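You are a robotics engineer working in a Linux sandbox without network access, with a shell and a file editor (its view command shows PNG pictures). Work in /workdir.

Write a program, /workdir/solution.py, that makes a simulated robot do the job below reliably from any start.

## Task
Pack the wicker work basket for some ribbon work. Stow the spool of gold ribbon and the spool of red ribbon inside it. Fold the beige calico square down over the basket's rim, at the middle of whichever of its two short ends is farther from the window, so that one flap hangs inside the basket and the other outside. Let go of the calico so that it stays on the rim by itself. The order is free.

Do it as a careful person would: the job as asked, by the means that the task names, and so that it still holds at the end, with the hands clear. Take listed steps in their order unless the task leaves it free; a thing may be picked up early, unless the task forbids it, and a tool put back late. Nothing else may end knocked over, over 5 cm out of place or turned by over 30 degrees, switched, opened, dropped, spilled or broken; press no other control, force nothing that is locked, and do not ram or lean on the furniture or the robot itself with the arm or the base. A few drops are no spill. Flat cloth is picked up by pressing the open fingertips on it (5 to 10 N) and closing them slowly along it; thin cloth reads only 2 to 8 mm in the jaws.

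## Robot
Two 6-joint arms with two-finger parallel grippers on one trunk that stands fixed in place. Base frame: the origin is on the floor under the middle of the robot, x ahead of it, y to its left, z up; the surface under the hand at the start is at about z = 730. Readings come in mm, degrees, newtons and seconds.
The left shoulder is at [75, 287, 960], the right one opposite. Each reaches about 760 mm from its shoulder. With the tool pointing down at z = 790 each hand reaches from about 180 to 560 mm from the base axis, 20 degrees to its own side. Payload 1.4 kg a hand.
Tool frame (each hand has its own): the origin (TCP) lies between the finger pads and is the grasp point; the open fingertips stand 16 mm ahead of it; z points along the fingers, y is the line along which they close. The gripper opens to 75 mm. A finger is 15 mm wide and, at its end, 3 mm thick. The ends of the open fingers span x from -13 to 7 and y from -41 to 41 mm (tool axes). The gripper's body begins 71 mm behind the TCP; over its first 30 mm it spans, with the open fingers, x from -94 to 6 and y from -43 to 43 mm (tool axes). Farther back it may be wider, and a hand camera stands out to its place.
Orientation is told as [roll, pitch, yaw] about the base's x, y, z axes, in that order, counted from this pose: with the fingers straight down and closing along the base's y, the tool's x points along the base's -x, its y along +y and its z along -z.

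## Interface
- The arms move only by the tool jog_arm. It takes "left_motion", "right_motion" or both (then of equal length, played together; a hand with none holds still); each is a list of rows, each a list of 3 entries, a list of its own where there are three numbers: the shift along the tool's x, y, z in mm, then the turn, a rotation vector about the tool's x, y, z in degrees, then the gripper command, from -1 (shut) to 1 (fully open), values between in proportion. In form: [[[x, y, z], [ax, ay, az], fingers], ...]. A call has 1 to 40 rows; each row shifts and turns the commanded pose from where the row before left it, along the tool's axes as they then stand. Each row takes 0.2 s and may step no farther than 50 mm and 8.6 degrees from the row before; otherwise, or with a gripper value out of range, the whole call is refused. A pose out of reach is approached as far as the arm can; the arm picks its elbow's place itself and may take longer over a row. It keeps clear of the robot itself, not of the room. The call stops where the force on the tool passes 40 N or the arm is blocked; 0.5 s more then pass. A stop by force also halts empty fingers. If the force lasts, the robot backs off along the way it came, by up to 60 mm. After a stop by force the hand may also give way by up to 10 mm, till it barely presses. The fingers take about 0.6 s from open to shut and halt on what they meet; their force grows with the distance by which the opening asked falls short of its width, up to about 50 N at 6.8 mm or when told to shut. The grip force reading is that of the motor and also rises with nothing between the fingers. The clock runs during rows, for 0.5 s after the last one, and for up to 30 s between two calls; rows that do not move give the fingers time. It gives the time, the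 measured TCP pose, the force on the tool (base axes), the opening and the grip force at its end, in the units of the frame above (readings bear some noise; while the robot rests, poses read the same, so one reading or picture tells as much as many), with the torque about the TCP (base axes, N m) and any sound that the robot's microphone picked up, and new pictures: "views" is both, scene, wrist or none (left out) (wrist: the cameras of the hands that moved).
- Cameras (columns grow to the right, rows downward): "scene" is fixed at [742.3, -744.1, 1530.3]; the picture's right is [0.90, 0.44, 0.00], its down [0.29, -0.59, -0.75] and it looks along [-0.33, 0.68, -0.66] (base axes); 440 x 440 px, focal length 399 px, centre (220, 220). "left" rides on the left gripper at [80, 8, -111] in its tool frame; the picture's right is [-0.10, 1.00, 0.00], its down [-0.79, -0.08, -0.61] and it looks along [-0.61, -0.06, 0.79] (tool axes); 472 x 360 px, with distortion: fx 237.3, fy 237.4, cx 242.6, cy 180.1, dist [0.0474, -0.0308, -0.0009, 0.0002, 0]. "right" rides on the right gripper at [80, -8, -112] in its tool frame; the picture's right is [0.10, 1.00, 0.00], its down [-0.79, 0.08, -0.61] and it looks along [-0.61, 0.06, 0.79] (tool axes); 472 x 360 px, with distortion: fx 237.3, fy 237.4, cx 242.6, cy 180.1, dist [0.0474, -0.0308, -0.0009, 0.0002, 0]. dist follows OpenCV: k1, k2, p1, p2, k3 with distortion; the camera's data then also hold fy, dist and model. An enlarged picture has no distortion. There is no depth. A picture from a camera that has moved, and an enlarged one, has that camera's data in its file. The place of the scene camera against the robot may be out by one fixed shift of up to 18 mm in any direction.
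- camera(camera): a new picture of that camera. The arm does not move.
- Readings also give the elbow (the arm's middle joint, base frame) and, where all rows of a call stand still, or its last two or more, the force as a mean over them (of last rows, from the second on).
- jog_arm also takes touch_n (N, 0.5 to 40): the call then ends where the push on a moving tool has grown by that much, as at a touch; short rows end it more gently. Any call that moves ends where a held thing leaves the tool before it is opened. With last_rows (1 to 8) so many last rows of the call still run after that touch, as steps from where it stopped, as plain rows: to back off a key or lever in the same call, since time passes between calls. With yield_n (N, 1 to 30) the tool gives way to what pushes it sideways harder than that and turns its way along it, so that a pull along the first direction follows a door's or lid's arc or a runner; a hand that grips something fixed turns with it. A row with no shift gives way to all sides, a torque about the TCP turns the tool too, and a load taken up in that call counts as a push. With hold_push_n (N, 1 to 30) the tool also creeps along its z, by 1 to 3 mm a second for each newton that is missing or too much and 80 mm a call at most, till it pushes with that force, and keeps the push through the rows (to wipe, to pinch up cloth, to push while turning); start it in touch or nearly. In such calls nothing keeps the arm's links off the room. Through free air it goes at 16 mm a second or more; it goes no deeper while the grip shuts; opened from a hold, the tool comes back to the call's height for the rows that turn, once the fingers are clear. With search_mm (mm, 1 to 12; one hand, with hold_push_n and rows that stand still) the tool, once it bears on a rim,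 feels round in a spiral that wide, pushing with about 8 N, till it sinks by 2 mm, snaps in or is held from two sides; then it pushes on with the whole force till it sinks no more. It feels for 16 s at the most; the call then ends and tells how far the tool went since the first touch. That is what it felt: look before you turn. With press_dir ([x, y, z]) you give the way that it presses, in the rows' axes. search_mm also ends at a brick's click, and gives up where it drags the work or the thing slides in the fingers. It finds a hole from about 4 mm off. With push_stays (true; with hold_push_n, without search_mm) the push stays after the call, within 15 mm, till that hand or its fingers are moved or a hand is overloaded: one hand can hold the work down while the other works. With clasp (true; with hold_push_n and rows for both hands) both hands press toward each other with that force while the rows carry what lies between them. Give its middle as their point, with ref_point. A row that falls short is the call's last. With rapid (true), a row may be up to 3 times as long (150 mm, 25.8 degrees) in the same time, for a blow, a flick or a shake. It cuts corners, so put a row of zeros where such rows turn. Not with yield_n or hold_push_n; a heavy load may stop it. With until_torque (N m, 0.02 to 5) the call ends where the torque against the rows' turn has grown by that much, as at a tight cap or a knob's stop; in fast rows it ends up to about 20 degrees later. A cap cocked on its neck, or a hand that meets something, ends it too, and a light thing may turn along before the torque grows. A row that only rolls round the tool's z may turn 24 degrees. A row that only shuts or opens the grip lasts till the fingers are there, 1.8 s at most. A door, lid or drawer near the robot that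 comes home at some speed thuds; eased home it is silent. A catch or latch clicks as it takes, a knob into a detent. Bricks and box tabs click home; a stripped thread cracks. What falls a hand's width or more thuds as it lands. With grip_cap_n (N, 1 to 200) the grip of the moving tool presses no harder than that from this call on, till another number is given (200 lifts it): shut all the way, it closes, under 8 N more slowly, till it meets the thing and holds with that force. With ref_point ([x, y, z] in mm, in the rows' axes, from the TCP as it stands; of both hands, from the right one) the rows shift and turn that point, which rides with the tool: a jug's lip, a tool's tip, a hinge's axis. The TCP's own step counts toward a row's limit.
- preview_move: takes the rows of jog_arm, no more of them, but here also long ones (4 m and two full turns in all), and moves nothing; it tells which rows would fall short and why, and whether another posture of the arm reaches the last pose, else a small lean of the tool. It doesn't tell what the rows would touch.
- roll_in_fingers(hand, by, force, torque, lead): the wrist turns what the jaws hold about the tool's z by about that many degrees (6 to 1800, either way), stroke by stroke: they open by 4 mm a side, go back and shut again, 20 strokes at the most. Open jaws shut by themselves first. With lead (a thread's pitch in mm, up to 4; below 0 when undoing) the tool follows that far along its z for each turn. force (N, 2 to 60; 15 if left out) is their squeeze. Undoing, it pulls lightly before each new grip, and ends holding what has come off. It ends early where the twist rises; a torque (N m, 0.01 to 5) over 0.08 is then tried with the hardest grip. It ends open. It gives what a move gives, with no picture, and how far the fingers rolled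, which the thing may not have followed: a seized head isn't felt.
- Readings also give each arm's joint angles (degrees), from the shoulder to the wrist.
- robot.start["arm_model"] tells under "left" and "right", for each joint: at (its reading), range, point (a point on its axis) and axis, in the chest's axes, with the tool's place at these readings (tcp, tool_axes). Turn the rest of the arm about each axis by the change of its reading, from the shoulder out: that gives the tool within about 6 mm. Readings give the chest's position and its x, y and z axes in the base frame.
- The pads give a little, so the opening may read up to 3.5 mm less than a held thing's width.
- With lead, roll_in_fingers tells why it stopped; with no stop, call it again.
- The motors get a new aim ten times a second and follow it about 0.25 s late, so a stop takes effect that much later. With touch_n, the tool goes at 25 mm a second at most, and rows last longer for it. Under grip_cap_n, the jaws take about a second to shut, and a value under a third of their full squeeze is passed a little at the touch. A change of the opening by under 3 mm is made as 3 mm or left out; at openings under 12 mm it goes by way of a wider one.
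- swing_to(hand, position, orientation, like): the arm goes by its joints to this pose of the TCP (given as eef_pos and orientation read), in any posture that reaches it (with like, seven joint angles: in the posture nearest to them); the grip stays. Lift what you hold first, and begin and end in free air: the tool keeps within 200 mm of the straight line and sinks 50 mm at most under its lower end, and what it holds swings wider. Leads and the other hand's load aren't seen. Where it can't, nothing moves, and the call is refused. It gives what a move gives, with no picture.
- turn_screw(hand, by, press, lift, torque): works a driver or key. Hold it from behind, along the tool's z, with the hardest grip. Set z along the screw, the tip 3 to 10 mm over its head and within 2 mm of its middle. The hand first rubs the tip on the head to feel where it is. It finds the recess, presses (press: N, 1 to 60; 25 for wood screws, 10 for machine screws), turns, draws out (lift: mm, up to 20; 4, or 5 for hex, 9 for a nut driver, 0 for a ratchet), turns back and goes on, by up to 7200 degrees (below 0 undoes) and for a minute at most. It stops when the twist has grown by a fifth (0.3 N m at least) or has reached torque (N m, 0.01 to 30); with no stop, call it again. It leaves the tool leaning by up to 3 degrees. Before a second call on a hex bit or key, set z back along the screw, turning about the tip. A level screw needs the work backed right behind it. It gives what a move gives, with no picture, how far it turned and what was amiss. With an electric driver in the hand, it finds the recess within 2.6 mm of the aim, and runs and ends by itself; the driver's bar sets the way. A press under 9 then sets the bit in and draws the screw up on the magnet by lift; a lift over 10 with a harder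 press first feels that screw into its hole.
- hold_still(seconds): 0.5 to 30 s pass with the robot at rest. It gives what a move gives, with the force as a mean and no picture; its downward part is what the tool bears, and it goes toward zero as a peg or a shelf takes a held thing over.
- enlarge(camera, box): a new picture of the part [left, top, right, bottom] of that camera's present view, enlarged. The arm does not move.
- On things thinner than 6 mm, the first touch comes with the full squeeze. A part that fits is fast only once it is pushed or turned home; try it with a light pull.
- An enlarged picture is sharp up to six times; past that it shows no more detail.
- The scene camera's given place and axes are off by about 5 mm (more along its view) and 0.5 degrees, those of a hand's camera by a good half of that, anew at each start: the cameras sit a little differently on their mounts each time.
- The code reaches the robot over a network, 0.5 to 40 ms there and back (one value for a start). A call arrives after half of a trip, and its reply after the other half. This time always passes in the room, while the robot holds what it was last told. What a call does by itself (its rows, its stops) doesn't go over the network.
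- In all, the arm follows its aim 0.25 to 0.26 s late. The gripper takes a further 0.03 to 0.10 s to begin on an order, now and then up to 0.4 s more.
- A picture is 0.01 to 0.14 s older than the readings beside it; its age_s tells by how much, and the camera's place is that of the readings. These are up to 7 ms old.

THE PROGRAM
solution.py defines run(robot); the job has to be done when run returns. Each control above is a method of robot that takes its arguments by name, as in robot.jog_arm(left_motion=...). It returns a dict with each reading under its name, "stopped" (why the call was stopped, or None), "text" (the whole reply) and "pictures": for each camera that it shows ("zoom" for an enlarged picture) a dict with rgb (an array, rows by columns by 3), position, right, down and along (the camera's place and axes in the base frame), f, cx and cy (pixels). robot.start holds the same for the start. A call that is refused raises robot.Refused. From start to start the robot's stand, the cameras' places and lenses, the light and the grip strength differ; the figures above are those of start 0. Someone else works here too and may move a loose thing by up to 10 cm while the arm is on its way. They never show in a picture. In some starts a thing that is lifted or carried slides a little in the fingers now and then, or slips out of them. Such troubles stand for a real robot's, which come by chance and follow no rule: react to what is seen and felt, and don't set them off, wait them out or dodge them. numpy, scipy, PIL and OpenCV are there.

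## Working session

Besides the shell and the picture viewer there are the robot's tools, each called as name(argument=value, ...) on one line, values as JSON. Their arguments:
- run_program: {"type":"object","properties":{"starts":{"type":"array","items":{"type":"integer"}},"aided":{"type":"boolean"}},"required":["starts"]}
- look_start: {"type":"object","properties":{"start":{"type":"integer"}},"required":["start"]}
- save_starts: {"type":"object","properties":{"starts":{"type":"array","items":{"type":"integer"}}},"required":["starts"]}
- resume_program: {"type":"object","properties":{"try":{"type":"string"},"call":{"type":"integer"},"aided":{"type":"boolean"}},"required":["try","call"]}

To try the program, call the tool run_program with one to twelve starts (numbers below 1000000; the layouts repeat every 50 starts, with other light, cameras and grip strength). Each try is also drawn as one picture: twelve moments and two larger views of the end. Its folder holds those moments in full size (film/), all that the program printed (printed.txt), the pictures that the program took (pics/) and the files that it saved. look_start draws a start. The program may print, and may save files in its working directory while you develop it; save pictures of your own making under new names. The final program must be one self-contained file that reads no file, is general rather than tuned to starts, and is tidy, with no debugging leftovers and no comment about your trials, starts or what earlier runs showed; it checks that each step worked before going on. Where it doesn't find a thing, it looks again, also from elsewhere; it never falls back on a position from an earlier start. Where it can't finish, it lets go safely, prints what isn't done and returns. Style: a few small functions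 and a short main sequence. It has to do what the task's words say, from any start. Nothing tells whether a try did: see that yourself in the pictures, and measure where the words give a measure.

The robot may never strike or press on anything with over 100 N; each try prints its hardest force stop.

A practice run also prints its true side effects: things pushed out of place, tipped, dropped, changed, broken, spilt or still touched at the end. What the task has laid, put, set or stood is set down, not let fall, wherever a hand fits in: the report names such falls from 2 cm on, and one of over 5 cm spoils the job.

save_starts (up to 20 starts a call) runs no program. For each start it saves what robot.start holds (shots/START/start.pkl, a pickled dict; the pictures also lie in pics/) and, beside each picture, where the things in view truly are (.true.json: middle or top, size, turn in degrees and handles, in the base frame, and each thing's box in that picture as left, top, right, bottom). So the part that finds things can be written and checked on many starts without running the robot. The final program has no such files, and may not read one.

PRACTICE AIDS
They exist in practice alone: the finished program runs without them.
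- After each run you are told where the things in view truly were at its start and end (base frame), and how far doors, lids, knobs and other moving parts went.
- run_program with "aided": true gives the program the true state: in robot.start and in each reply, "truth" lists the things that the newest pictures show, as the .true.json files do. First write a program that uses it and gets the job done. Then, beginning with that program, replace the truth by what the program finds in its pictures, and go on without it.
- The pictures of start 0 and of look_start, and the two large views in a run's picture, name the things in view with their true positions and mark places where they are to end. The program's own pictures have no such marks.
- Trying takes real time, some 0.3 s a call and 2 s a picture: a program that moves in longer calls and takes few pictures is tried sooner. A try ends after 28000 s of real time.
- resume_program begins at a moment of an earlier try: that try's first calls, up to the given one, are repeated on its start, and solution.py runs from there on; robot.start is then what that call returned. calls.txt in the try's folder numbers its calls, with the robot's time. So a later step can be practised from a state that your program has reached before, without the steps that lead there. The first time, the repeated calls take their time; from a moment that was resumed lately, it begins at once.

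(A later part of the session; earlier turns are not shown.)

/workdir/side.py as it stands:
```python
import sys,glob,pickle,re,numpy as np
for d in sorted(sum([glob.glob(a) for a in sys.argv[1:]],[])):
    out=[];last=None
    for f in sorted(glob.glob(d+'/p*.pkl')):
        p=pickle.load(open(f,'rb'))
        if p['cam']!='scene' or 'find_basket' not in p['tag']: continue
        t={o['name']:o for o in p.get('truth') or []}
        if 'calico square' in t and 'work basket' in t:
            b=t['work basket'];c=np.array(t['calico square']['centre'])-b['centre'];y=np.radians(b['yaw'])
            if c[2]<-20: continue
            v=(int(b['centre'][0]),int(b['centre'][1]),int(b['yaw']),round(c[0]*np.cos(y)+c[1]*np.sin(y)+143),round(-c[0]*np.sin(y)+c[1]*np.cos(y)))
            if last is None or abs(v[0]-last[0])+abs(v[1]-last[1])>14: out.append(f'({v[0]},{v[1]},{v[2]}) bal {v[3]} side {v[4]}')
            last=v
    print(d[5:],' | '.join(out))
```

```bash
cd /workdir; for s in 032_start51 032_start55 029_start40 034_start61 034_start63 034_start64 034_start67; do echo $s; grep "fold_over_rim\|move<pinch" runs/$s/log.txt | grep -v " pic" | sed 's/<.* l t//' | cut -c1-80 | head -7; done; cat src/exp_f2.py xb2.sh
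```

```text
032_start51
31 move 30.2 n 3 [414.0, 171.0, 751.4] [-5.9, -0.1, -90.7] F [0.2, 0.6, 2.6] w 7
35 move 40.2 n 4 [409.8, 175.2, 764.5] [-6.7, 1.2, -90.8] F [2.2, -0.9, -1.8] w 
36 move 42.5 n 9 [431.9, 132.2, 884.2] [-11.9, -0.7, -91.1] F [-7.6, 4.1, -0.4] 
38 move 45.0 n 10 [542.0, 125.6, 926.3] [16.9, -0.4, -90.5] F [6.6, -4.3, 2.4] w
39 move 46.4 n 4 [550.6, 128.6, 892.9] [16.2, 0.1, -90.4] F [-10.2, 5.1, -1.7] w
40 move 49.3 n 12 [569.2, 129.5, 796.2] [12.9, -0.1, -91.2] F [0.9, -0.4, 1.8] w
41 move 50.0 n 1 [564.0, 129.9, 787.4] [11.7, 0.3, -90.9] F [-5.4, 2.2, 1.8] w 1
032_start55
33 move 31.4 n 3 [428.2, 215.7, 760.6] [-4.6, -0.5, -89.8] F [0.1, 0.5, 1.4] w 7
37 move 41.0 n 4 [423.7, 218.9, 762.4] [-5.6, 0.5, -89.7] F [0.0, -0.5, -2.2] w 
38 move 43.3 n 9 [439.1, 180.2, 884.1] [-13.5, -0.7, -89.9] F [-3.0, 1.2, -0.5] 
40 move 45.8 n 10 [542.3, 174.8, 926.1] [12.4, -0.3, -89.9] F [-4.2, 0.8, -0.4] 
41 move 47.1 n 4 [559.4, 179.3, 892.3] [12.4, 0.1, -90.0] F [-13.2, 4.5, -1.5] w
42 move 50.1 n 12 [572.6, 180.7, 791.8] [10.7, 0.3, -89.8] F [-8.6, 2.4, 0.2] w 
43 fingers 51.2 n 2 [572.6, 181.1, 792.5] [10.5, 0.2, -89.8] F [-6.4, 1.2, 1.1] 
029_start40
34 move 31.5 n 3 [423.2, 123.6, 752.5] [-5.8, -0.1, -89.3] F [-1.8, 0.7, 3.4] w 
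38 move 40.0 n 4 [419.9, 128.8, 761.8] [-6.4, 1.1, -89.5] F [5.9, -3.8, -2.1] w 
39 move 42.4 n 9 [440.1, 85.2, 883.9] [-5.2, -0.6, -89.2] F [-5.7, 4.8, -0.6] w 
41 move 44.9 n 10 [546.1, 80.3, 928.1] [23.9, -0.1, -89.4] F [-8.2, 5.1, -1.3] w
42 move 46.4 n 5 [562.3, 85.2, 893.4] [23.8, 0.1, -89.1] F [-1.2, 0.1, 1.2] w 1.
43 move 49.3 n 12 [577.8, 83.2, 795.4] [21.5, -0.2, -89.7] F [3.1, -2.8, 1.5] w 
44 fingers 50.4 n 2 [577.1, 83.2, 793.3] [21.3, -0.2, -89.5] F [-4.1, 2.6, 1.6] 
034_start61
33 move 31.5 n 2 [409.9, 223.3, 754.2] [-5.7, -0.3, -90.3] F [3.1, -1.3, -0.6] w
37 move 45.8 n 4 [404.9, 224.7, 764.3] [-6.9, 0.6, -90.3] F [-1.3, -0.6, -2.4] w
38 move 48.2 n 9 [431.5, 173.8, 884.0] [-13.3, -0.9, -90.7] F [-7.4, 2.9, -0.5] 
40 move 50.1 n 7 [500.9, 164.1, 925.7] [3.5, -0.2, -90.3] F [-9.3, 3.5, -1.7] w 
41 move 51.2 n 3 [540.1, 169.6, 923.2] [12.0, 0.1, -90.3] F [-5.8, 1.2, -1.5] w 
42 move 52.5 n 4 [547.7, 171.6, 891.5] [10.7, 0.5, -90.7] F [-1.2, 0.4, 0.6] w 1
43 move 55.5 n 12 [562.1, 170.4, 789.6] [9.7, 0.1, -90.4] F [3.9, -1.2, 0.9] w 1
034_start63
34 move 32.1 n 3 [420.2, 165.8, 760.9] [-4.4, -0.9, -89.4] F [-0.1, 0.1, 1.5] w 
38 move 42.5 n 4 [414.1, 170.7, 760.7] [-5.7, 0.8, -89.4] F [0.2, -0.6, -3.9] w 
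39 move 44.9 n 9 [423.0, 113.8, 886.0] [-11.5, -1.2, -89.2] F [-8.1, 4.4, -2.1] 
41 move 46.9 n 7 [494.7, 110.8, 920.1] [7.8, 0.3, -89.1] F [7.1, -3.8, 0.9] w 1.
42 move 48.0 n 3 [532.0, 112.5, 927.3] [17.0, 0.0, -89.3] F [9.3, -4.7, 2.2] w 1
43 move 49.3 n 4 [541.4, 114.6, 900.6] [16.2, -0.2, -89.4] F [-6.0, 3.0, -1.7] w
44 move 50.3 n 2 [542.0, 114.2, 887.1] [15.2, 0.1, -89.3] F [-11.2, 5.7, -1.9] w
034_start64
30 move 30.2 n 3 [414.6, 125.8, 751.6] [-5.8, -0.2, -91.0] F [0.3, 0.2, 2.6] w 7
34 move 39.3 n 4 [410.3, 129.5, 758.3] [-6.7, 0.7, -91.2] F [5.2, -3.1, -3.6] w 
35 move 41.7 n 9 [430.1, 77.1, 885.8] [-6.7, -0.7, -91.2] F [-7.7, 4.9, -2.0] w 
37 move 43.8 n 7 [500.2, 74.4, 914.4] [13.6, 0.5, -90.8] F [6.2, -5.2, 0.9] w 1.
38 move 45.1 n 3 [540.5, 73.6, 929.7] [22.7, -0.7, -91.1] F [8.7, -5.9, 3.1] w 1
39 move 46.7 n 5 [547.2, 78.5, 890.3] [21.0, 0.0, -90.7] F [-7.8, 5.1, -1.9] w 1
40 move 47.4 n 1 [547.4, 76.6, 882.6] [20.0, 0.2, -90.8] F [-6.5, 3.3, 0.1] w 1.
034_start67
38 move 35.1 n 3 [422.2, 214.8, 750.5] [-5.8, -0.1, -89.5] F [-0.6, 0.1, 1.5] w 
42 move 43.5 n 4 [417.4, 219.3, 763.2] [-6.8, 1.0, -89.6] F [0.4, -0.4, -3.3] w 
43 move 45.9 n 9 [437.9, 159.6, 885.2] [-12.5, -0.9, -89.5] F [-6.2, 2.7, -1.0] 
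45 move 47.9 n 7 [510.5, 155.9, 920.3] [5.9, -0.1, -89.0] F [5.0, -2.2, -0.9] w 
46 move 49.0 n 3 [550.5, 159.0, 927.2] [15.8, 0.2, -89.5] F [-4.3, 2.6, -2.8] w 
47 move 50.4 n 4 [559.4, 161.1, 903.1] [15.9, 0.1, -89.2] F [-1.5, -0.1, 1.2] w 
48 move 51.3 n 2 [558.1, 160.6, 888.9] [14.0, -0.3, -89.5] F [-4.8, 1.0, -0.8] w

def fold_over_rim(bench, tail):
    arm, basket = bench.left, bench.basket
    radius = np.clip(tail - 88, 42, 70)
    k=[0]
    def snap():
        if not SNAP: return
        p=bench.scene(basket.point(-190,10,20),130);k[0]+=1
        cv2.imwrite(f's{k[0]:02d}.png',cv2.resize(p['rgb'],(300,270))[:,:,::-1])
    def tips_at(inward, up, lean=10, roll=0, turn=0):
        tips = basket.point(inward - RIM_LINE, PINCH_ASIDE, up) + bench.left_error
        axes = arm.pose(tips + 10 * UP, basket.yaw, -90, lean)[1]
        pos, axes = arm.pose(tips - 16 * axes[:, 2], basket.yaw, -90, lean)
        return pos, Rotation.from_euler('xz',[roll,turn],degrees=True).as_matrix()@axes
    tilt = arm.least_tilt(basket.point(radius - RIM_LINE) + bench.left_error, basket.yaw, -90, 10)
    end = min(130, 180 - tilt - np.degrees(np.arcsin(32 * np.cos(np.radians(tilt)) / radius)))
    arc = [tips_at(radius * np.sin(a), radius * np.cos(a)) for a in np.radians([37, *np.linspace(60, end, 4)])]
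    way_out = [tips_at(radius, 15), tips_at(radius - 10, 80)]
    snap()
    CARRY(arm,tips_at,radius,snap)
    arm.arrive(arc[0], within=5);snap()
    arm.arrive(*arc[1:], within=5)
    arm.way_back = []
    arm.fingers(20)
    arm.move(*way_out, step=12)

def carry(*v):
    def f(arm,tips_at,radius,snap):
        arm.move(tips_at(-90, 40,*v));snap()
        arm.move(tips_at(-45, radius + 17,*v));snap()
        arm.move(tips_at(0, radius + 24,*v));snap()
        arm.move(tips_at(radius / 2, radius + 24,*v))
    return f

def run(robot):
    bench = Bench(robot)
    attempt(bench, survey)
    bench.window=0
    attempt(bench, hang_calico, tries=3)
    arm=bench.left;b=bench.basket
    arm.travel(arm.pose(b.point(-RIM_LINE - 60, 0, 150), b.yaw, 0, 0))
    im=arm.picture()['rgb'];h,w=im.shape[:2]
    cv2.imwrite('s09.png',cv2.resize(im[int(h*.05):int(h*.6),int(w*.25):int(w*.78)][::-1,::-1,::-1],(300,270)))
    arm.park()
SNAP=True
cd /workdir && echo "$1" > /tmp/v.py && python3 mk.py src/head.py src/arm.py src/see.py src/job.py src/exp_f2.py /tmp/v.py src/dev.py
```

```bash
cd /workdir; cat src/head.py src/arm.py
```

```text
"""Pack the work basket: hang the calico over its rim and stow the two spools of ribbon.

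The left hand hangs the calico and then draws the basket into the right hand's reach by its rim.
The spools are taken by their top flanges and stood in it, and the basket is slid back to its place.
"""
import collections
import copy
import itertools

import cv2
import numpy as np
from scipy.optimize import minimize
from scipy.spatial.transform import Rotation

# Lengths are in mm and angles in degrees, in the base frame.
TABLE = 730.0
RIM = TABLE + 90
FLOOR = TABLE + 9
BASKET_HALF = np.array([150.0, 100.0])
CORNER = 36.0
RIM_LINE = 143.0
COLOURS = ('gold', 'red')
SPOOL_RADIUS, SPOOL_HEIGHT = 34.5, 70.0
LOOSE_ENDS = {'gold': 265.0}  # the length of ribbon that trails from a spool
CALICO_SIDE = 195.0
JAWS = 75.0

WORK_AREA = np.array([560.0, 0.0, TABLE])
UP = np.array([0.0, 0.0, 1.0])


class Trouble(Exception):
    """A step went wrong."""


def heading(degrees):
    """The level unit vector with this bearing."""
    return np.array([np.cos(np.radians(degrees)), np.sin(np.radians(degrees)), 0.0])


def bearing(vector):
    return np.degrees(np.arctan2(vector[1], vector[0]))


def at_height(point, z):
    return np.array([point[0], point[1], z], float)


def apart(a, b):
    """The level distance between two points."""
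    return np.hypot(a[0] - b[0], a[1] - b[1])


# ---------------------------------------------------------------- moving

FINGERS_DOWN = np.diag([-1.0, 1.0, -1.0])


def attitude(toward, tilt, twist=0.0):
    """Tool axes: the fingers lean from straight down toward a bearing, twisted about themselves."""
    return Rotation.from_euler('ZYZ', [toward, -tilt, twist], degrees=True).as_matrix() @ FINGERS_DOWN


class Arm:
    """One arm, moved through poses: pairs of a position and the tool's axes."""

    def __init__(self, robot, side):
        self.robot, self.side, self.state = robot, side, robot.start
        self.sign = 1 if side == 'left' else -1
        self.shoulder = np.array([60.0, 300.0 * self.sign, 960.0])
        self.opening = JAWS
        self.way_back = []  # poses that return what the hand carries to where it lay

    @property
    def pos(self):
        return np.array(self.state[self.side + '_eef_pos'])

    @property
    def axes(self):
        angles = self.state[self.side + '_orientation']
        return Rotation.from_euler('xyz', angles, degrees=True).as_matrix() @ FINGERS_DOWN

    @property
    def width(self):
        return self.state[self.side + '_gripper_width']

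    def facing(self, point):
        return bearing(point - self.shoulder)

    def reaches(self, point, axes):
        """Whether the pose leaves the elbow well bent and the wrist short of its stop."""
        wrist = point + axes @ [-44.5, 0, -240.5] - self.shoulder
        out = np.hypot(wrist[0], wrist[1])
        span = np.hypot(out - 20, wrist[2])
        if not 120 < span < 488:
            return False
        forearm = np.arctan2(wrist[2], out - 20) - np.arccos((span ** 2 + 252 ** 2 - 264 ** 2) / (2 * 252 * span))
        lean = np.arctan2(axes[:2, 2] @ wrist[:2] / out, -axes[2, 2])
        return np.degrees(forearm - lean) < 8

    def least_tilt(self, point, toward, twist=0.0, tilt=0.0):
        """The least lean, from tilt on, at which the point is in reach; 90 if it never is."""
        return next((t for t in np.arange(tilt, 75) if self.reaches(point, attitude(toward, t, twist))), 90)

    def pose(self, point, toward, twist=0.0, tilt=0.0):
        """A pose at the point that leans by tilt, or by as much more as the reach needs."""
        tilt = self.least_tilt(point, toward, twist, tilt)
        if tilt == 90:
            raise Trouble(f'it is out of reach of the {self.side} arm')
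        return point, attitude(toward, tilt, twist)

    def near(self, point, axes):
        """The pose with these axes, drawn in toward the shoulder as far as the reach needs."""
        drawn_in = (point - back * heading(self.facing(point)) for back in range(0, 500, 3))
        return next((p for p in drawn_in if self.reaches(p, axes)), point), axes

    def play(self, steps, **options):
        """Runs steps of a shift and a turn in the tool's axes and an opening."""
        rows = [[list(map(float, shift)), list(map(float, turn)), float(2 * opening / JAWS - 1)]
                for shift, turn, opening in steps]
        for i in range(0, len(rows), 40):
            self.state = self.robot.jog_arm(**{self.side + '_motion': rows[i:i + 40]}, **options)
            if self.state['stopped']:
                raise Trouble(self.state['stopped'])

    def move(self, *poses, step=15.0):
        """Goes along straight lines through the poses, by at most step a row."""
        steps, pos, axes = [], self.pos, self.axes
        for goal, goal_axes in poses:
            turn = Rotation.from_matrix(axes.T @ goal_axes).as_rotvec(degrees=True)
            count = int(max(np.linalg.norm(goal - pos) / step, np.linalg.norm(turn) / min(8, step / 3))) + 1
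            for _ in range(count):
                steps.append((axes.T @ (goal - pos) / count, turn / count, self.opening))
                axes = axes @ Rotation.from_rotvec(turn / count, degrees=True).as_matrix()
            pos = goal
        self.play(steps)

    def arrive(self, *poses, step=10.0, within=3.0):
        """Like move, and then takes out what the soft joints have left over. Gives what is still left."""
        self.move(*poses, step=step)
        left = [np.linalg.norm(self.pos - poses[-1][0])]
        while left[-1] > within and len(left) < 4:
            self.move(poses[-1], step=8)
            left.append(np.linalg.norm(self.pos - poses[-1][0]))
            if left[-1] > max(12, 0.8 * left[-2]):
                break  # something is in the way
        return left[-1]

    def travel(self, pose):
        """Goes to a pose high over the table and round the shoulder."""
        poses = [pose]
        if abs(self.facing(self.pos) - self.facing(pose[0])) > 45:
            halfway = Rotation.from_matrix([self.axes, pose[1]]).mean().as_matrix()
            way = heading((self.facing(self.pos) + self.facing(pose[0])) / 2)
            poses.insert(0, (at_height(self.shoulder + 320 * way, 990), halfway))
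        self.move(*poses, step=40)

    def fingers(self, opening, rows=2, **options):
        """Sets the jaws and gives them some rows' time, with the tool standing still."""
        self.opening = opening
        self.play([(np.zeros(3), np.zeros(3), opening)] * rows, **options)

    def park(self):
        """Rises and swings out to the side, clear of the work and of the scene camera's view."""
        if self.pos[2] < RIM + 90:
            self.move(self.near(at_height(self.pos, RIM + 110), self.axes), step=20)
        self.opening = JAWS
        rest = at_height(self.shoulder + 280 * heading(62 * self.sign), 1000)
        if np.linalg.norm(self.pos - rest) > 30:
            self.travel((rest, attitude(20 * self.sign, 0)))

    def withdraw(self):
        """Sets down what the hand may still carry, lets go and parks."""
        way_back, self.way_back = self.way_back, []
        if way_back and self.width > 0.8 and 'left the tool' not in (self.state['stopped'] or ''):
            self.arrive(*way_back, within=6)
        if self.opening < 60:
            self.fingers(JAWS)
        self.park()

    def picture(self):
        """The hand camera's whole view, without distortion."""
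        rows, columns = self.robot.start['pictures'][self.side]['rgb'].shape[:2]
        return self.robot.enlarge(camera=self.side, box=[0, 0, columns, rows])['pictures']['zoom']

    def overview(self, point, _half):
        """Aims the hand camera at a point from well above and gives its picture."""
        toward = self.facing(point)
        out = np.clip(apart(point, self.shoulder) - 150, 280, 430)
        place = at_height(self.shoulder + out * heading(toward), 1020)
        tilt = np.degrees(np.arctan2(apart(point, self.shoulder) - out, place[2] - point[2])) - 12
        self.travel(self.near(place, attitude(toward, max(tilt, 0))))
        return self.picture()
```

```bash
cd /workdir; cat src/see.py
```

```text
# ---------------------------------------------------------------- reading pictures

def project(picture, points):
    """Pixels of base-frame points; those behind the camera fall far outside the picture."""
    rays = np.asarray(points) - picture['position']
    depth = np.maximum(rays @ picture['along'], 1e-3)
    return np.stack([picture['cx'] + picture['f'] * (rays @ picture['right']) / depth,
                     picture['cy'] + picture['f'] * (rays @ picture['down']) / depth], -1)


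def blur(image, sigma):
    return cv2.GaussianBlur(image, (0, 0), sigma)


def ramp(values, zero, one):
    return np.clip((values - zero) / (one - zero), 0, 1)


def tints(rgb):
    """Red over green, green over blue and brightness, as logarithms."""
    return np.log(rgb + 8) @ np.float32([[1, 0, 0], [-1, 1, 1], [0, -1, 0]])


def grain(brightness, sigma):
    return blur(np.abs(brightness - blur(brightness, sigma)), sigma)


def wood_tint(picture):
    """The table's tint in this picture: it stands in for the light and the camera's colour cast."""
    tint = tints(blur(np.float32(picture['rgb']), 1))
    wood = (tint[..., 0] > 0.12) & (tint[..., 1] > 0.28) & (grain(tint[..., 2], 3) < 0.02)
    return np.median(tint[wood], 0) if wood.sum() > 200 else np.float32([0.31, 0.52, 4.76])


class View:
    """A picture redrawn on a plane through a centre, with its colours told against the table's.

    The plane is level, unless the directions of its rows and columns are given.
    """

    def __init__(self, picture, centre, half, scale=2.0, axes=np.eye(3)[:2]):
        self.eye, self.centre = np.array(picture['position']), np.array(centre, float)
        self.scale, self.axes = scale, np.array(axes)
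        self.middle = int(half / scale)
        self.size = 2 * self.middle + 1
        self.points = self.place(np.dstack(np.meshgrid(np.arange(self.size), np.arange(self.size))))
        pixels = np.float32(project(picture, self.points))
        self.seen = ((pixels >= 0) & (pixels <= np.array(picture['rgb'].shape[1::-1]) - 1)).all(-1)
        rgb = cv2.remap(np.float32(picture['rgb']), np.clip(pixels, -1, 5000), None, cv2.INTER_LINEAR,
                        borderMode=cv2.BORDER_REPLICATE)
        self.grain = grain(tints(rgb)[..., 2], 3.5 / scale)
        self.wood = wood_tint(picture)
        self.tint = tints(blur(rgb, 0.8)) - self.wood

    def place(self, cells):
        """Base-frame points of cells of the view."""
        return self.centre + (np.asarray(cells, float) - self.middle) * self.scale @ self.axes

    def cells(self, points):
        """Where base-frame points, on the plane or off it, show in the view."""
        rays, normal = np.asarray(points) - self.eye, np.cross(*self.axes)
        depth = np.maximum(rays @ normal / ((self.centre - self.eye) @ normal), 1e-3)
        return (self.eye + rays / depth[..., None] - self.centre) @ self.axes.T / self.scale + self.middle

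    def silhouette(self, points):
        """The share of each cell that a convex body with these corners covers."""
        hull = cv2.convexHull(np.int32(np.clip(self.cells(points), -5000, 5000) * 16))
        return cv2.fillConvexPoly(np.zeros((self.size, self.size), np.uint8), hull, 255, cv2.LINE_AA, 4) / np.float32(255)

    def like(self, red, yellow, spread):
        """How well each cell has this tint, from 0 to 1."""
        distance = np.hypot(self.tint[..., 0] - red, 0.8 * (self.tint[..., 1] - yellow))
        return ramp(distance, 1.5 * spread, 0.75 * spread) * self.seen

    def stuff(self, name):
        """How well each cell looks like the named stuff, from 0 to 1."""
        red, yellow, bright = self.tint.transpose(2, 0, 1)
        return self.seen * {
            'wood': lambda: self.like(0, 0, 0.13) * ramp(self.grain, 0.09, 0.03),
            'wicker': lambda: self.like(-0.08, -0.08, 0.15) * ramp(self.grain, 0.03, 0.09),
            'calico': lambda: self.like(-0.26, -0.32, 0.09) * ramp(bright, -0.9, -0.6) * ramp(self.grain, 0.1, 0.05),
            'cloth': lambda: ramp(-red - yellow, 0.08, 0.2) * ramp(self.grain, 0.08, 0.04),
            'flange': lambda: np.maximum(self.like(-0.34, -0.51, 0.13), self.like(*-self.wood[:2], 0.1)) * ramp(bright, -0.8, -0.4),
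            'red': lambda: ramp(red - yellow, 0.3, 0.5) * ramp(red, 0.1, 0.25),
            'gold': lambda: ramp(yellow - red, 0.08, 0.2) * ramp(yellow, -0.05, 0.1),
        }[name]()


def best_fit(misfit, start, steps):
    """The parameters near start at which misfit is least."""
    simplex = np.vstack([start, start + np.diag(steps)])
    return minimize(misfit, start, method='Nelder-Mead',
                    options=dict(initial_simplex=simplex, xatol=0.2, fatol=np.inf)).x


def stamp(image, pattern):
    """The mean of the image under the pattern, for the pattern centred on every cell."""
    return cv2.filter2D(np.float32(image), -1, np.float32(pattern / (pattern.sum() + 1)), borderType=cv2.BORDER_CONSTANT)


def mean_under(image, pattern):
    return np.vdot(image, pattern) / (pattern.sum() + 1)


def largest_patch(mask):
    count, labels, stats, _ = cv2.connectedComponentsWithStats(mask)
    return labels == (1 + np.argmax(stats[1:, cv2.CC_STAT_AREA]) if count > 1 else -1)


def opened(mask, size):
    return cv2.morphologyEx(np.uint8(mask), cv2.MORPH_OPEN, np.ones((size, size)))


def peak(view, scores):
    row, column = np.unravel_index(np.argmax(scores), scores.shape)
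    return scores[row, column], view.place([column, row])


class Basket:
    """The basket by the middle of its rim and the bearing of its long axis, away from the robot."""

    def __init__(self, centre, yaw):
        self.centre, self.yaw = at_height(centre, RIM), (yaw + 90) % 180 - 90
        self.axes = np.array([heading(self.yaw), heading(self.yaw + 90), UP])

    def point(self, along, across=0.0, up=0.0):
        return self.centre + np.array([along, across, up]) @ self.axes

    def local(self, points):
        return (np.asarray(points) - self.centre) @ self.axes.T

    def toward(self, other, part):
        return Basket(self.centre + part * (other.centre - self.centre), self.yaw + part * (other.yaw - self.yaw))

    def outside(self, points):
        """The level distance of points from the rim's outer edge; below zero within it."""
        beyond = np.abs(self.local(points)[..., :2]) - BASKET_HALF + CORNER
        return np.linalg.norm(np.maximum(beyond, 0), axis=-1) + np.minimum(beyond.max(-1), 0) - CORNER

    def corners(self):
        turn = np.radians(np.arange(5, 360, 10))
        round_ = np.c_[np.cos(turn), np.sin(turn)]
        rings = [np.c_[np.sign(round_) * (BASKET_HALF - CORNER) + (CORNER - inset) * round_, 0 * turn + up]
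                 for inset, up in ((3, -1), (0, -7), (15, TABLE - RIM))]
        return self.centre + np.vstack(rings) @ self.axes


def basket_in(picture, around, half):
    """Fits the basket's outline to the wicker in a picture. Gives the fit, its centre and the basket."""
    view = View(picture, at_height(around, RIM), half)
    wicker, wood = view.stuff('wicker'), view.stuff('wood')
    evidence = wicker - wood
    trials = [(*peak(view, stamp(evidence, view.silhouette(Basket(view.centre, yaw).corners()))), yaw)
              for yaw in range(-90, 90, 15)]
    _, centre, yaw = max(trials, key=lambda trial: trial[0])
    fit = best_fit(lambda p: -np.vdot(evidence, view.silhouette(Basket(p[:2], p[2]).corners())),
                   np.r_[centre[:2], yaw], [10, 10, 6])
    basket = Basket(fit[:2], fit[2])
    return mean_under(wicker - 2 * wood, view.silhouette(basket.corners())), basket.centre, basket


def circle(centre, axis, radius):
    turn = np.radians(np.arange(0, 360, 15))[:, None]
    first = np.cross(axis, [0.6, 0, 0.8])
    first /= np.linalg.norm(first)
    return centre + radius * (np.cos(turn) * first + np.sin(turn) * np.cross(axis, first))


def spool_sketch(view, centre, axis):
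    """What shows of a spool's flanges, of its ribbon and of the ground round it."""
    toward = axis * np.sign(axis @ (view.eye - centre)) * SPOOL_HEIGHT / 2
    near, far = (view.silhouette(circle(centre + end, axis, SPOOL_RADIUS)) for end in (toward, -toward))
    ribbon = view.silhouette(np.vstack([circle(centre + end, axis, 26) for end in (toward, -toward)])) * (1 - near)
    whole = np.maximum(ribbon, np.maximum(near, far))
    around = cv2.dilate(whole, np.ones((11, 11))) - cv2.dilate(whole, np.ones((3, 3)))
    return np.maximum(near, 0.3 * far * (1 - ribbon)), ribbon, around


def spool_in(picture, around, half, colour, axes):
    """Seeks a spool with its axis along any of axes. Gives the fit, its middle and its axis."""
    view = View(picture, at_height(around, TABLE + SPOOL_HEIGHT / 2), half)
    grey, wound, wood = view.stuff('flange'), view.stuff(colour), view.stuff('wood')
    in_reach, trials = np.linalg.norm(view.points[..., :2], axis=-1) < 830, []
    for axis in axes:
        flanges, ribbon, ground = spool_sketch(view, view.centre, axis)
        if axis[2]:
            fits = stamp(grey, flanges) * np.sqrt(np.abs(stamp(wound, ribbon)))
        else:  # the end that shows may be the underside, which is card of the table's colour
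            fits = 0.8 * stamp(wound, ribbon) * (1 - stamp(wound + 0.2 * wood, flanges))
        trials.append((*peak(view, fits * in_reach * (1 - stamp(np.maximum(grey, wound), ground))), axis))
    return max(trials, key=lambda trial: trial[0])


def flange_in(picture, top):
    """Fits an ellipse to the edge of a spool's top near the given point. Gives how well, and its middle.

    Its width across the line of sight tells the distance, even if the camera is tipped.
    """
    view = View(picture, top, 115, scale=1.0)
    grey, colours = view.stuff('flange'), np.float32(view.tint * [1, 1, 0.4])
    near_by = view.silhouette(circle(view.centre, UP, 42))
    turn = np.radians(np.arange(0, 360, 10))[:, None]
    across, away = (wave(turn) * heading(bearing(top - view.eye) + a) for wave, a in ((np.cos, 90), (np.sin, 0)))
    ring = lambda p, out: at_height(p, top[2]) + (p[2] + out) * across + (p[3] + out) * away

    def edge(p):
        rings = np.float32(view.cells([ring(p, out * p[2] / SPOOL_RADIUS) for out in (-5, -2, 2)]))
        deep, inner, outer = cv2.remap(colours, rings, None, cv2.INTER_LINEAR)
        contrast = np.tanh(np.linalg.norm(outer - inner, axis=1) / 0.3) - np.tanh(np.linalg.norm(inner - deep, axis=1) / 0.3)
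        return contrast.mean() - 0.5 * (p[3] / p[2] - 1) ** 2

    def fit_from(size):
        radii = SPOOL_RADIUS * np.array([size, size ** 1.6])
        disc = [view.silhouette(ring(np.r_[top[:2], radii], out)) for out in (-3, 3, 11)]
        _, guess = peak(view, (stamp(grey, disc[0]) - 0.7 * stamp(grey, disc[2] - disc[1]) + 1) * near_by)
        return best_fit(lambda p: -edge(p), np.r_[guess[:2], radii], [2, 2, 1.5, 1.5])

    fit = max(map(fit_from, 1.09 ** np.arange(-4, 6)), key=edge)
    return edge(fit), view.eye + (at_height(fit, top[2]) - view.eye) * SPOOL_RADIUS / fit[2]


def spool_top_in(picture, around, colour):
    """Seeks a standing spool near a point. Gives how well its top fits and the top's middle."""
    fit, middle, _ = spool_in(picture, around, 140, colour, [UP])
    return flange_in(picture, at_height(middle, TABLE + SPOOL_HEIGHT)) if fit > 0.25 else (0, middle)


def calico_in(picture, around, half, basket):
    """The largest patch of calico on the table by the basket. Gives its share of the square, its middle and its points."""
    view = View(picture, at_height(around, TABLE), half)
    top = view.points[opened(view.stuff('wood') + view.stuff('wicker') > 0.5, 5) > 0]
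    if len(top) < 3:
        return 0, view.centre, top
    near_by = np.linalg.norm(view.points - basket.point(-300), axis=-1) < 330
    table = near_by & (view.silhouette(top) > 0.5) & (view.silhouette(basket.corners()) < 0.5)
    points = view.points[largest_patch(opened((view.stuff('calico') > 0.5) & table, 5))]
    return len(points) * (view.scale / CALICO_SIDE) ** 2, points.mean(0) if len(points) else view.centre, points


def ribbon_in(picture, middle, colour):
    """Seeks a spool's ribbon from the side. Gives how well it shows, and how far left of the middle."""
    left = heading(bearing(middle - picture['position']) + 90)
    view = View(picture, middle, 70, axes=(left, UP))
    fit, found = peak(view, stamp(view.stuff(colour), np.ones((17, 27))))
    return fit, (found - middle) @ left


def calico_edge_in(picture, spot, forward, aside):
    """How far ahead of a spot the calico gives way to bare table, on a strip so far to the left of it."""
    view = View(picture, spot, 140, scale=1.0)
    ahead, left = np.arange(-40, 100), np.cross(UP, forward)
    strip = spot + ahead[:, None, None] * forward + (aside + np.arange(-15, 15, 3))[:, None] * left
    warmth = cv2.remap(view.tint[..., 0] + view.tint[..., 1], np.float32(view.cells(strip)), None, cv2.INTER_LINEAR).mean(1)
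    rise = np.convolve(warmth, [1, 1, 1, 0, 0, 0, -1, -1, -1], 'valid') / 3
    return ahead[4 + np.argmax(rise > max(0.15, 0.7 * rise.max()))] + 2 if rise.max() > 0.15 else None


def flap_in(picture, basket):
    """How long the calico looks on the outside of the basket's near wall, at its middle."""
    view = View(picture, basket.point(-BASKET_HALF[0], 0, -70), 130, axes=(basket.axes[1], UP))
    strip = (view.stuff('cloth') * (view.tint[..., 2] > -1.2))[:, view.middle - 20:view.middle + 21]
    return view.scale * np.sum(strip.mean(1) > 0.3)


def window_in(picture):
    """The largest busy patch on the plain walls above the horizon. Gives its share of the picture and its bearing."""
    rgb = np.float32(picture['rgb'])
    columns, rows = np.meshgrid(np.arange(rgb.shape[1]) - picture['cx'], np.arange(rgb.shape[0]) - picture['cy'])
    rays = np.dstack([columns, rows, 0 * rows + picture['f']]) @ [picture[key] for key in ('right', 'down', 'along')]
    brightness = tints(blur(rgb, 1))[..., 2]
    busy = grain(brightness, 4)
    fingers = cv2.dilate(opened(brightness < np.median(brightness) - 0.8, 7), np.ones((21, 21)))
    window = largest_patch(opened((busy > 2 * np.percentile(busy, 30) + 0.006) & (rays[..., 2] > 0) & (fingers == 0), 35))
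    return window.mean(), bearing(rays[window].sum(0))
```

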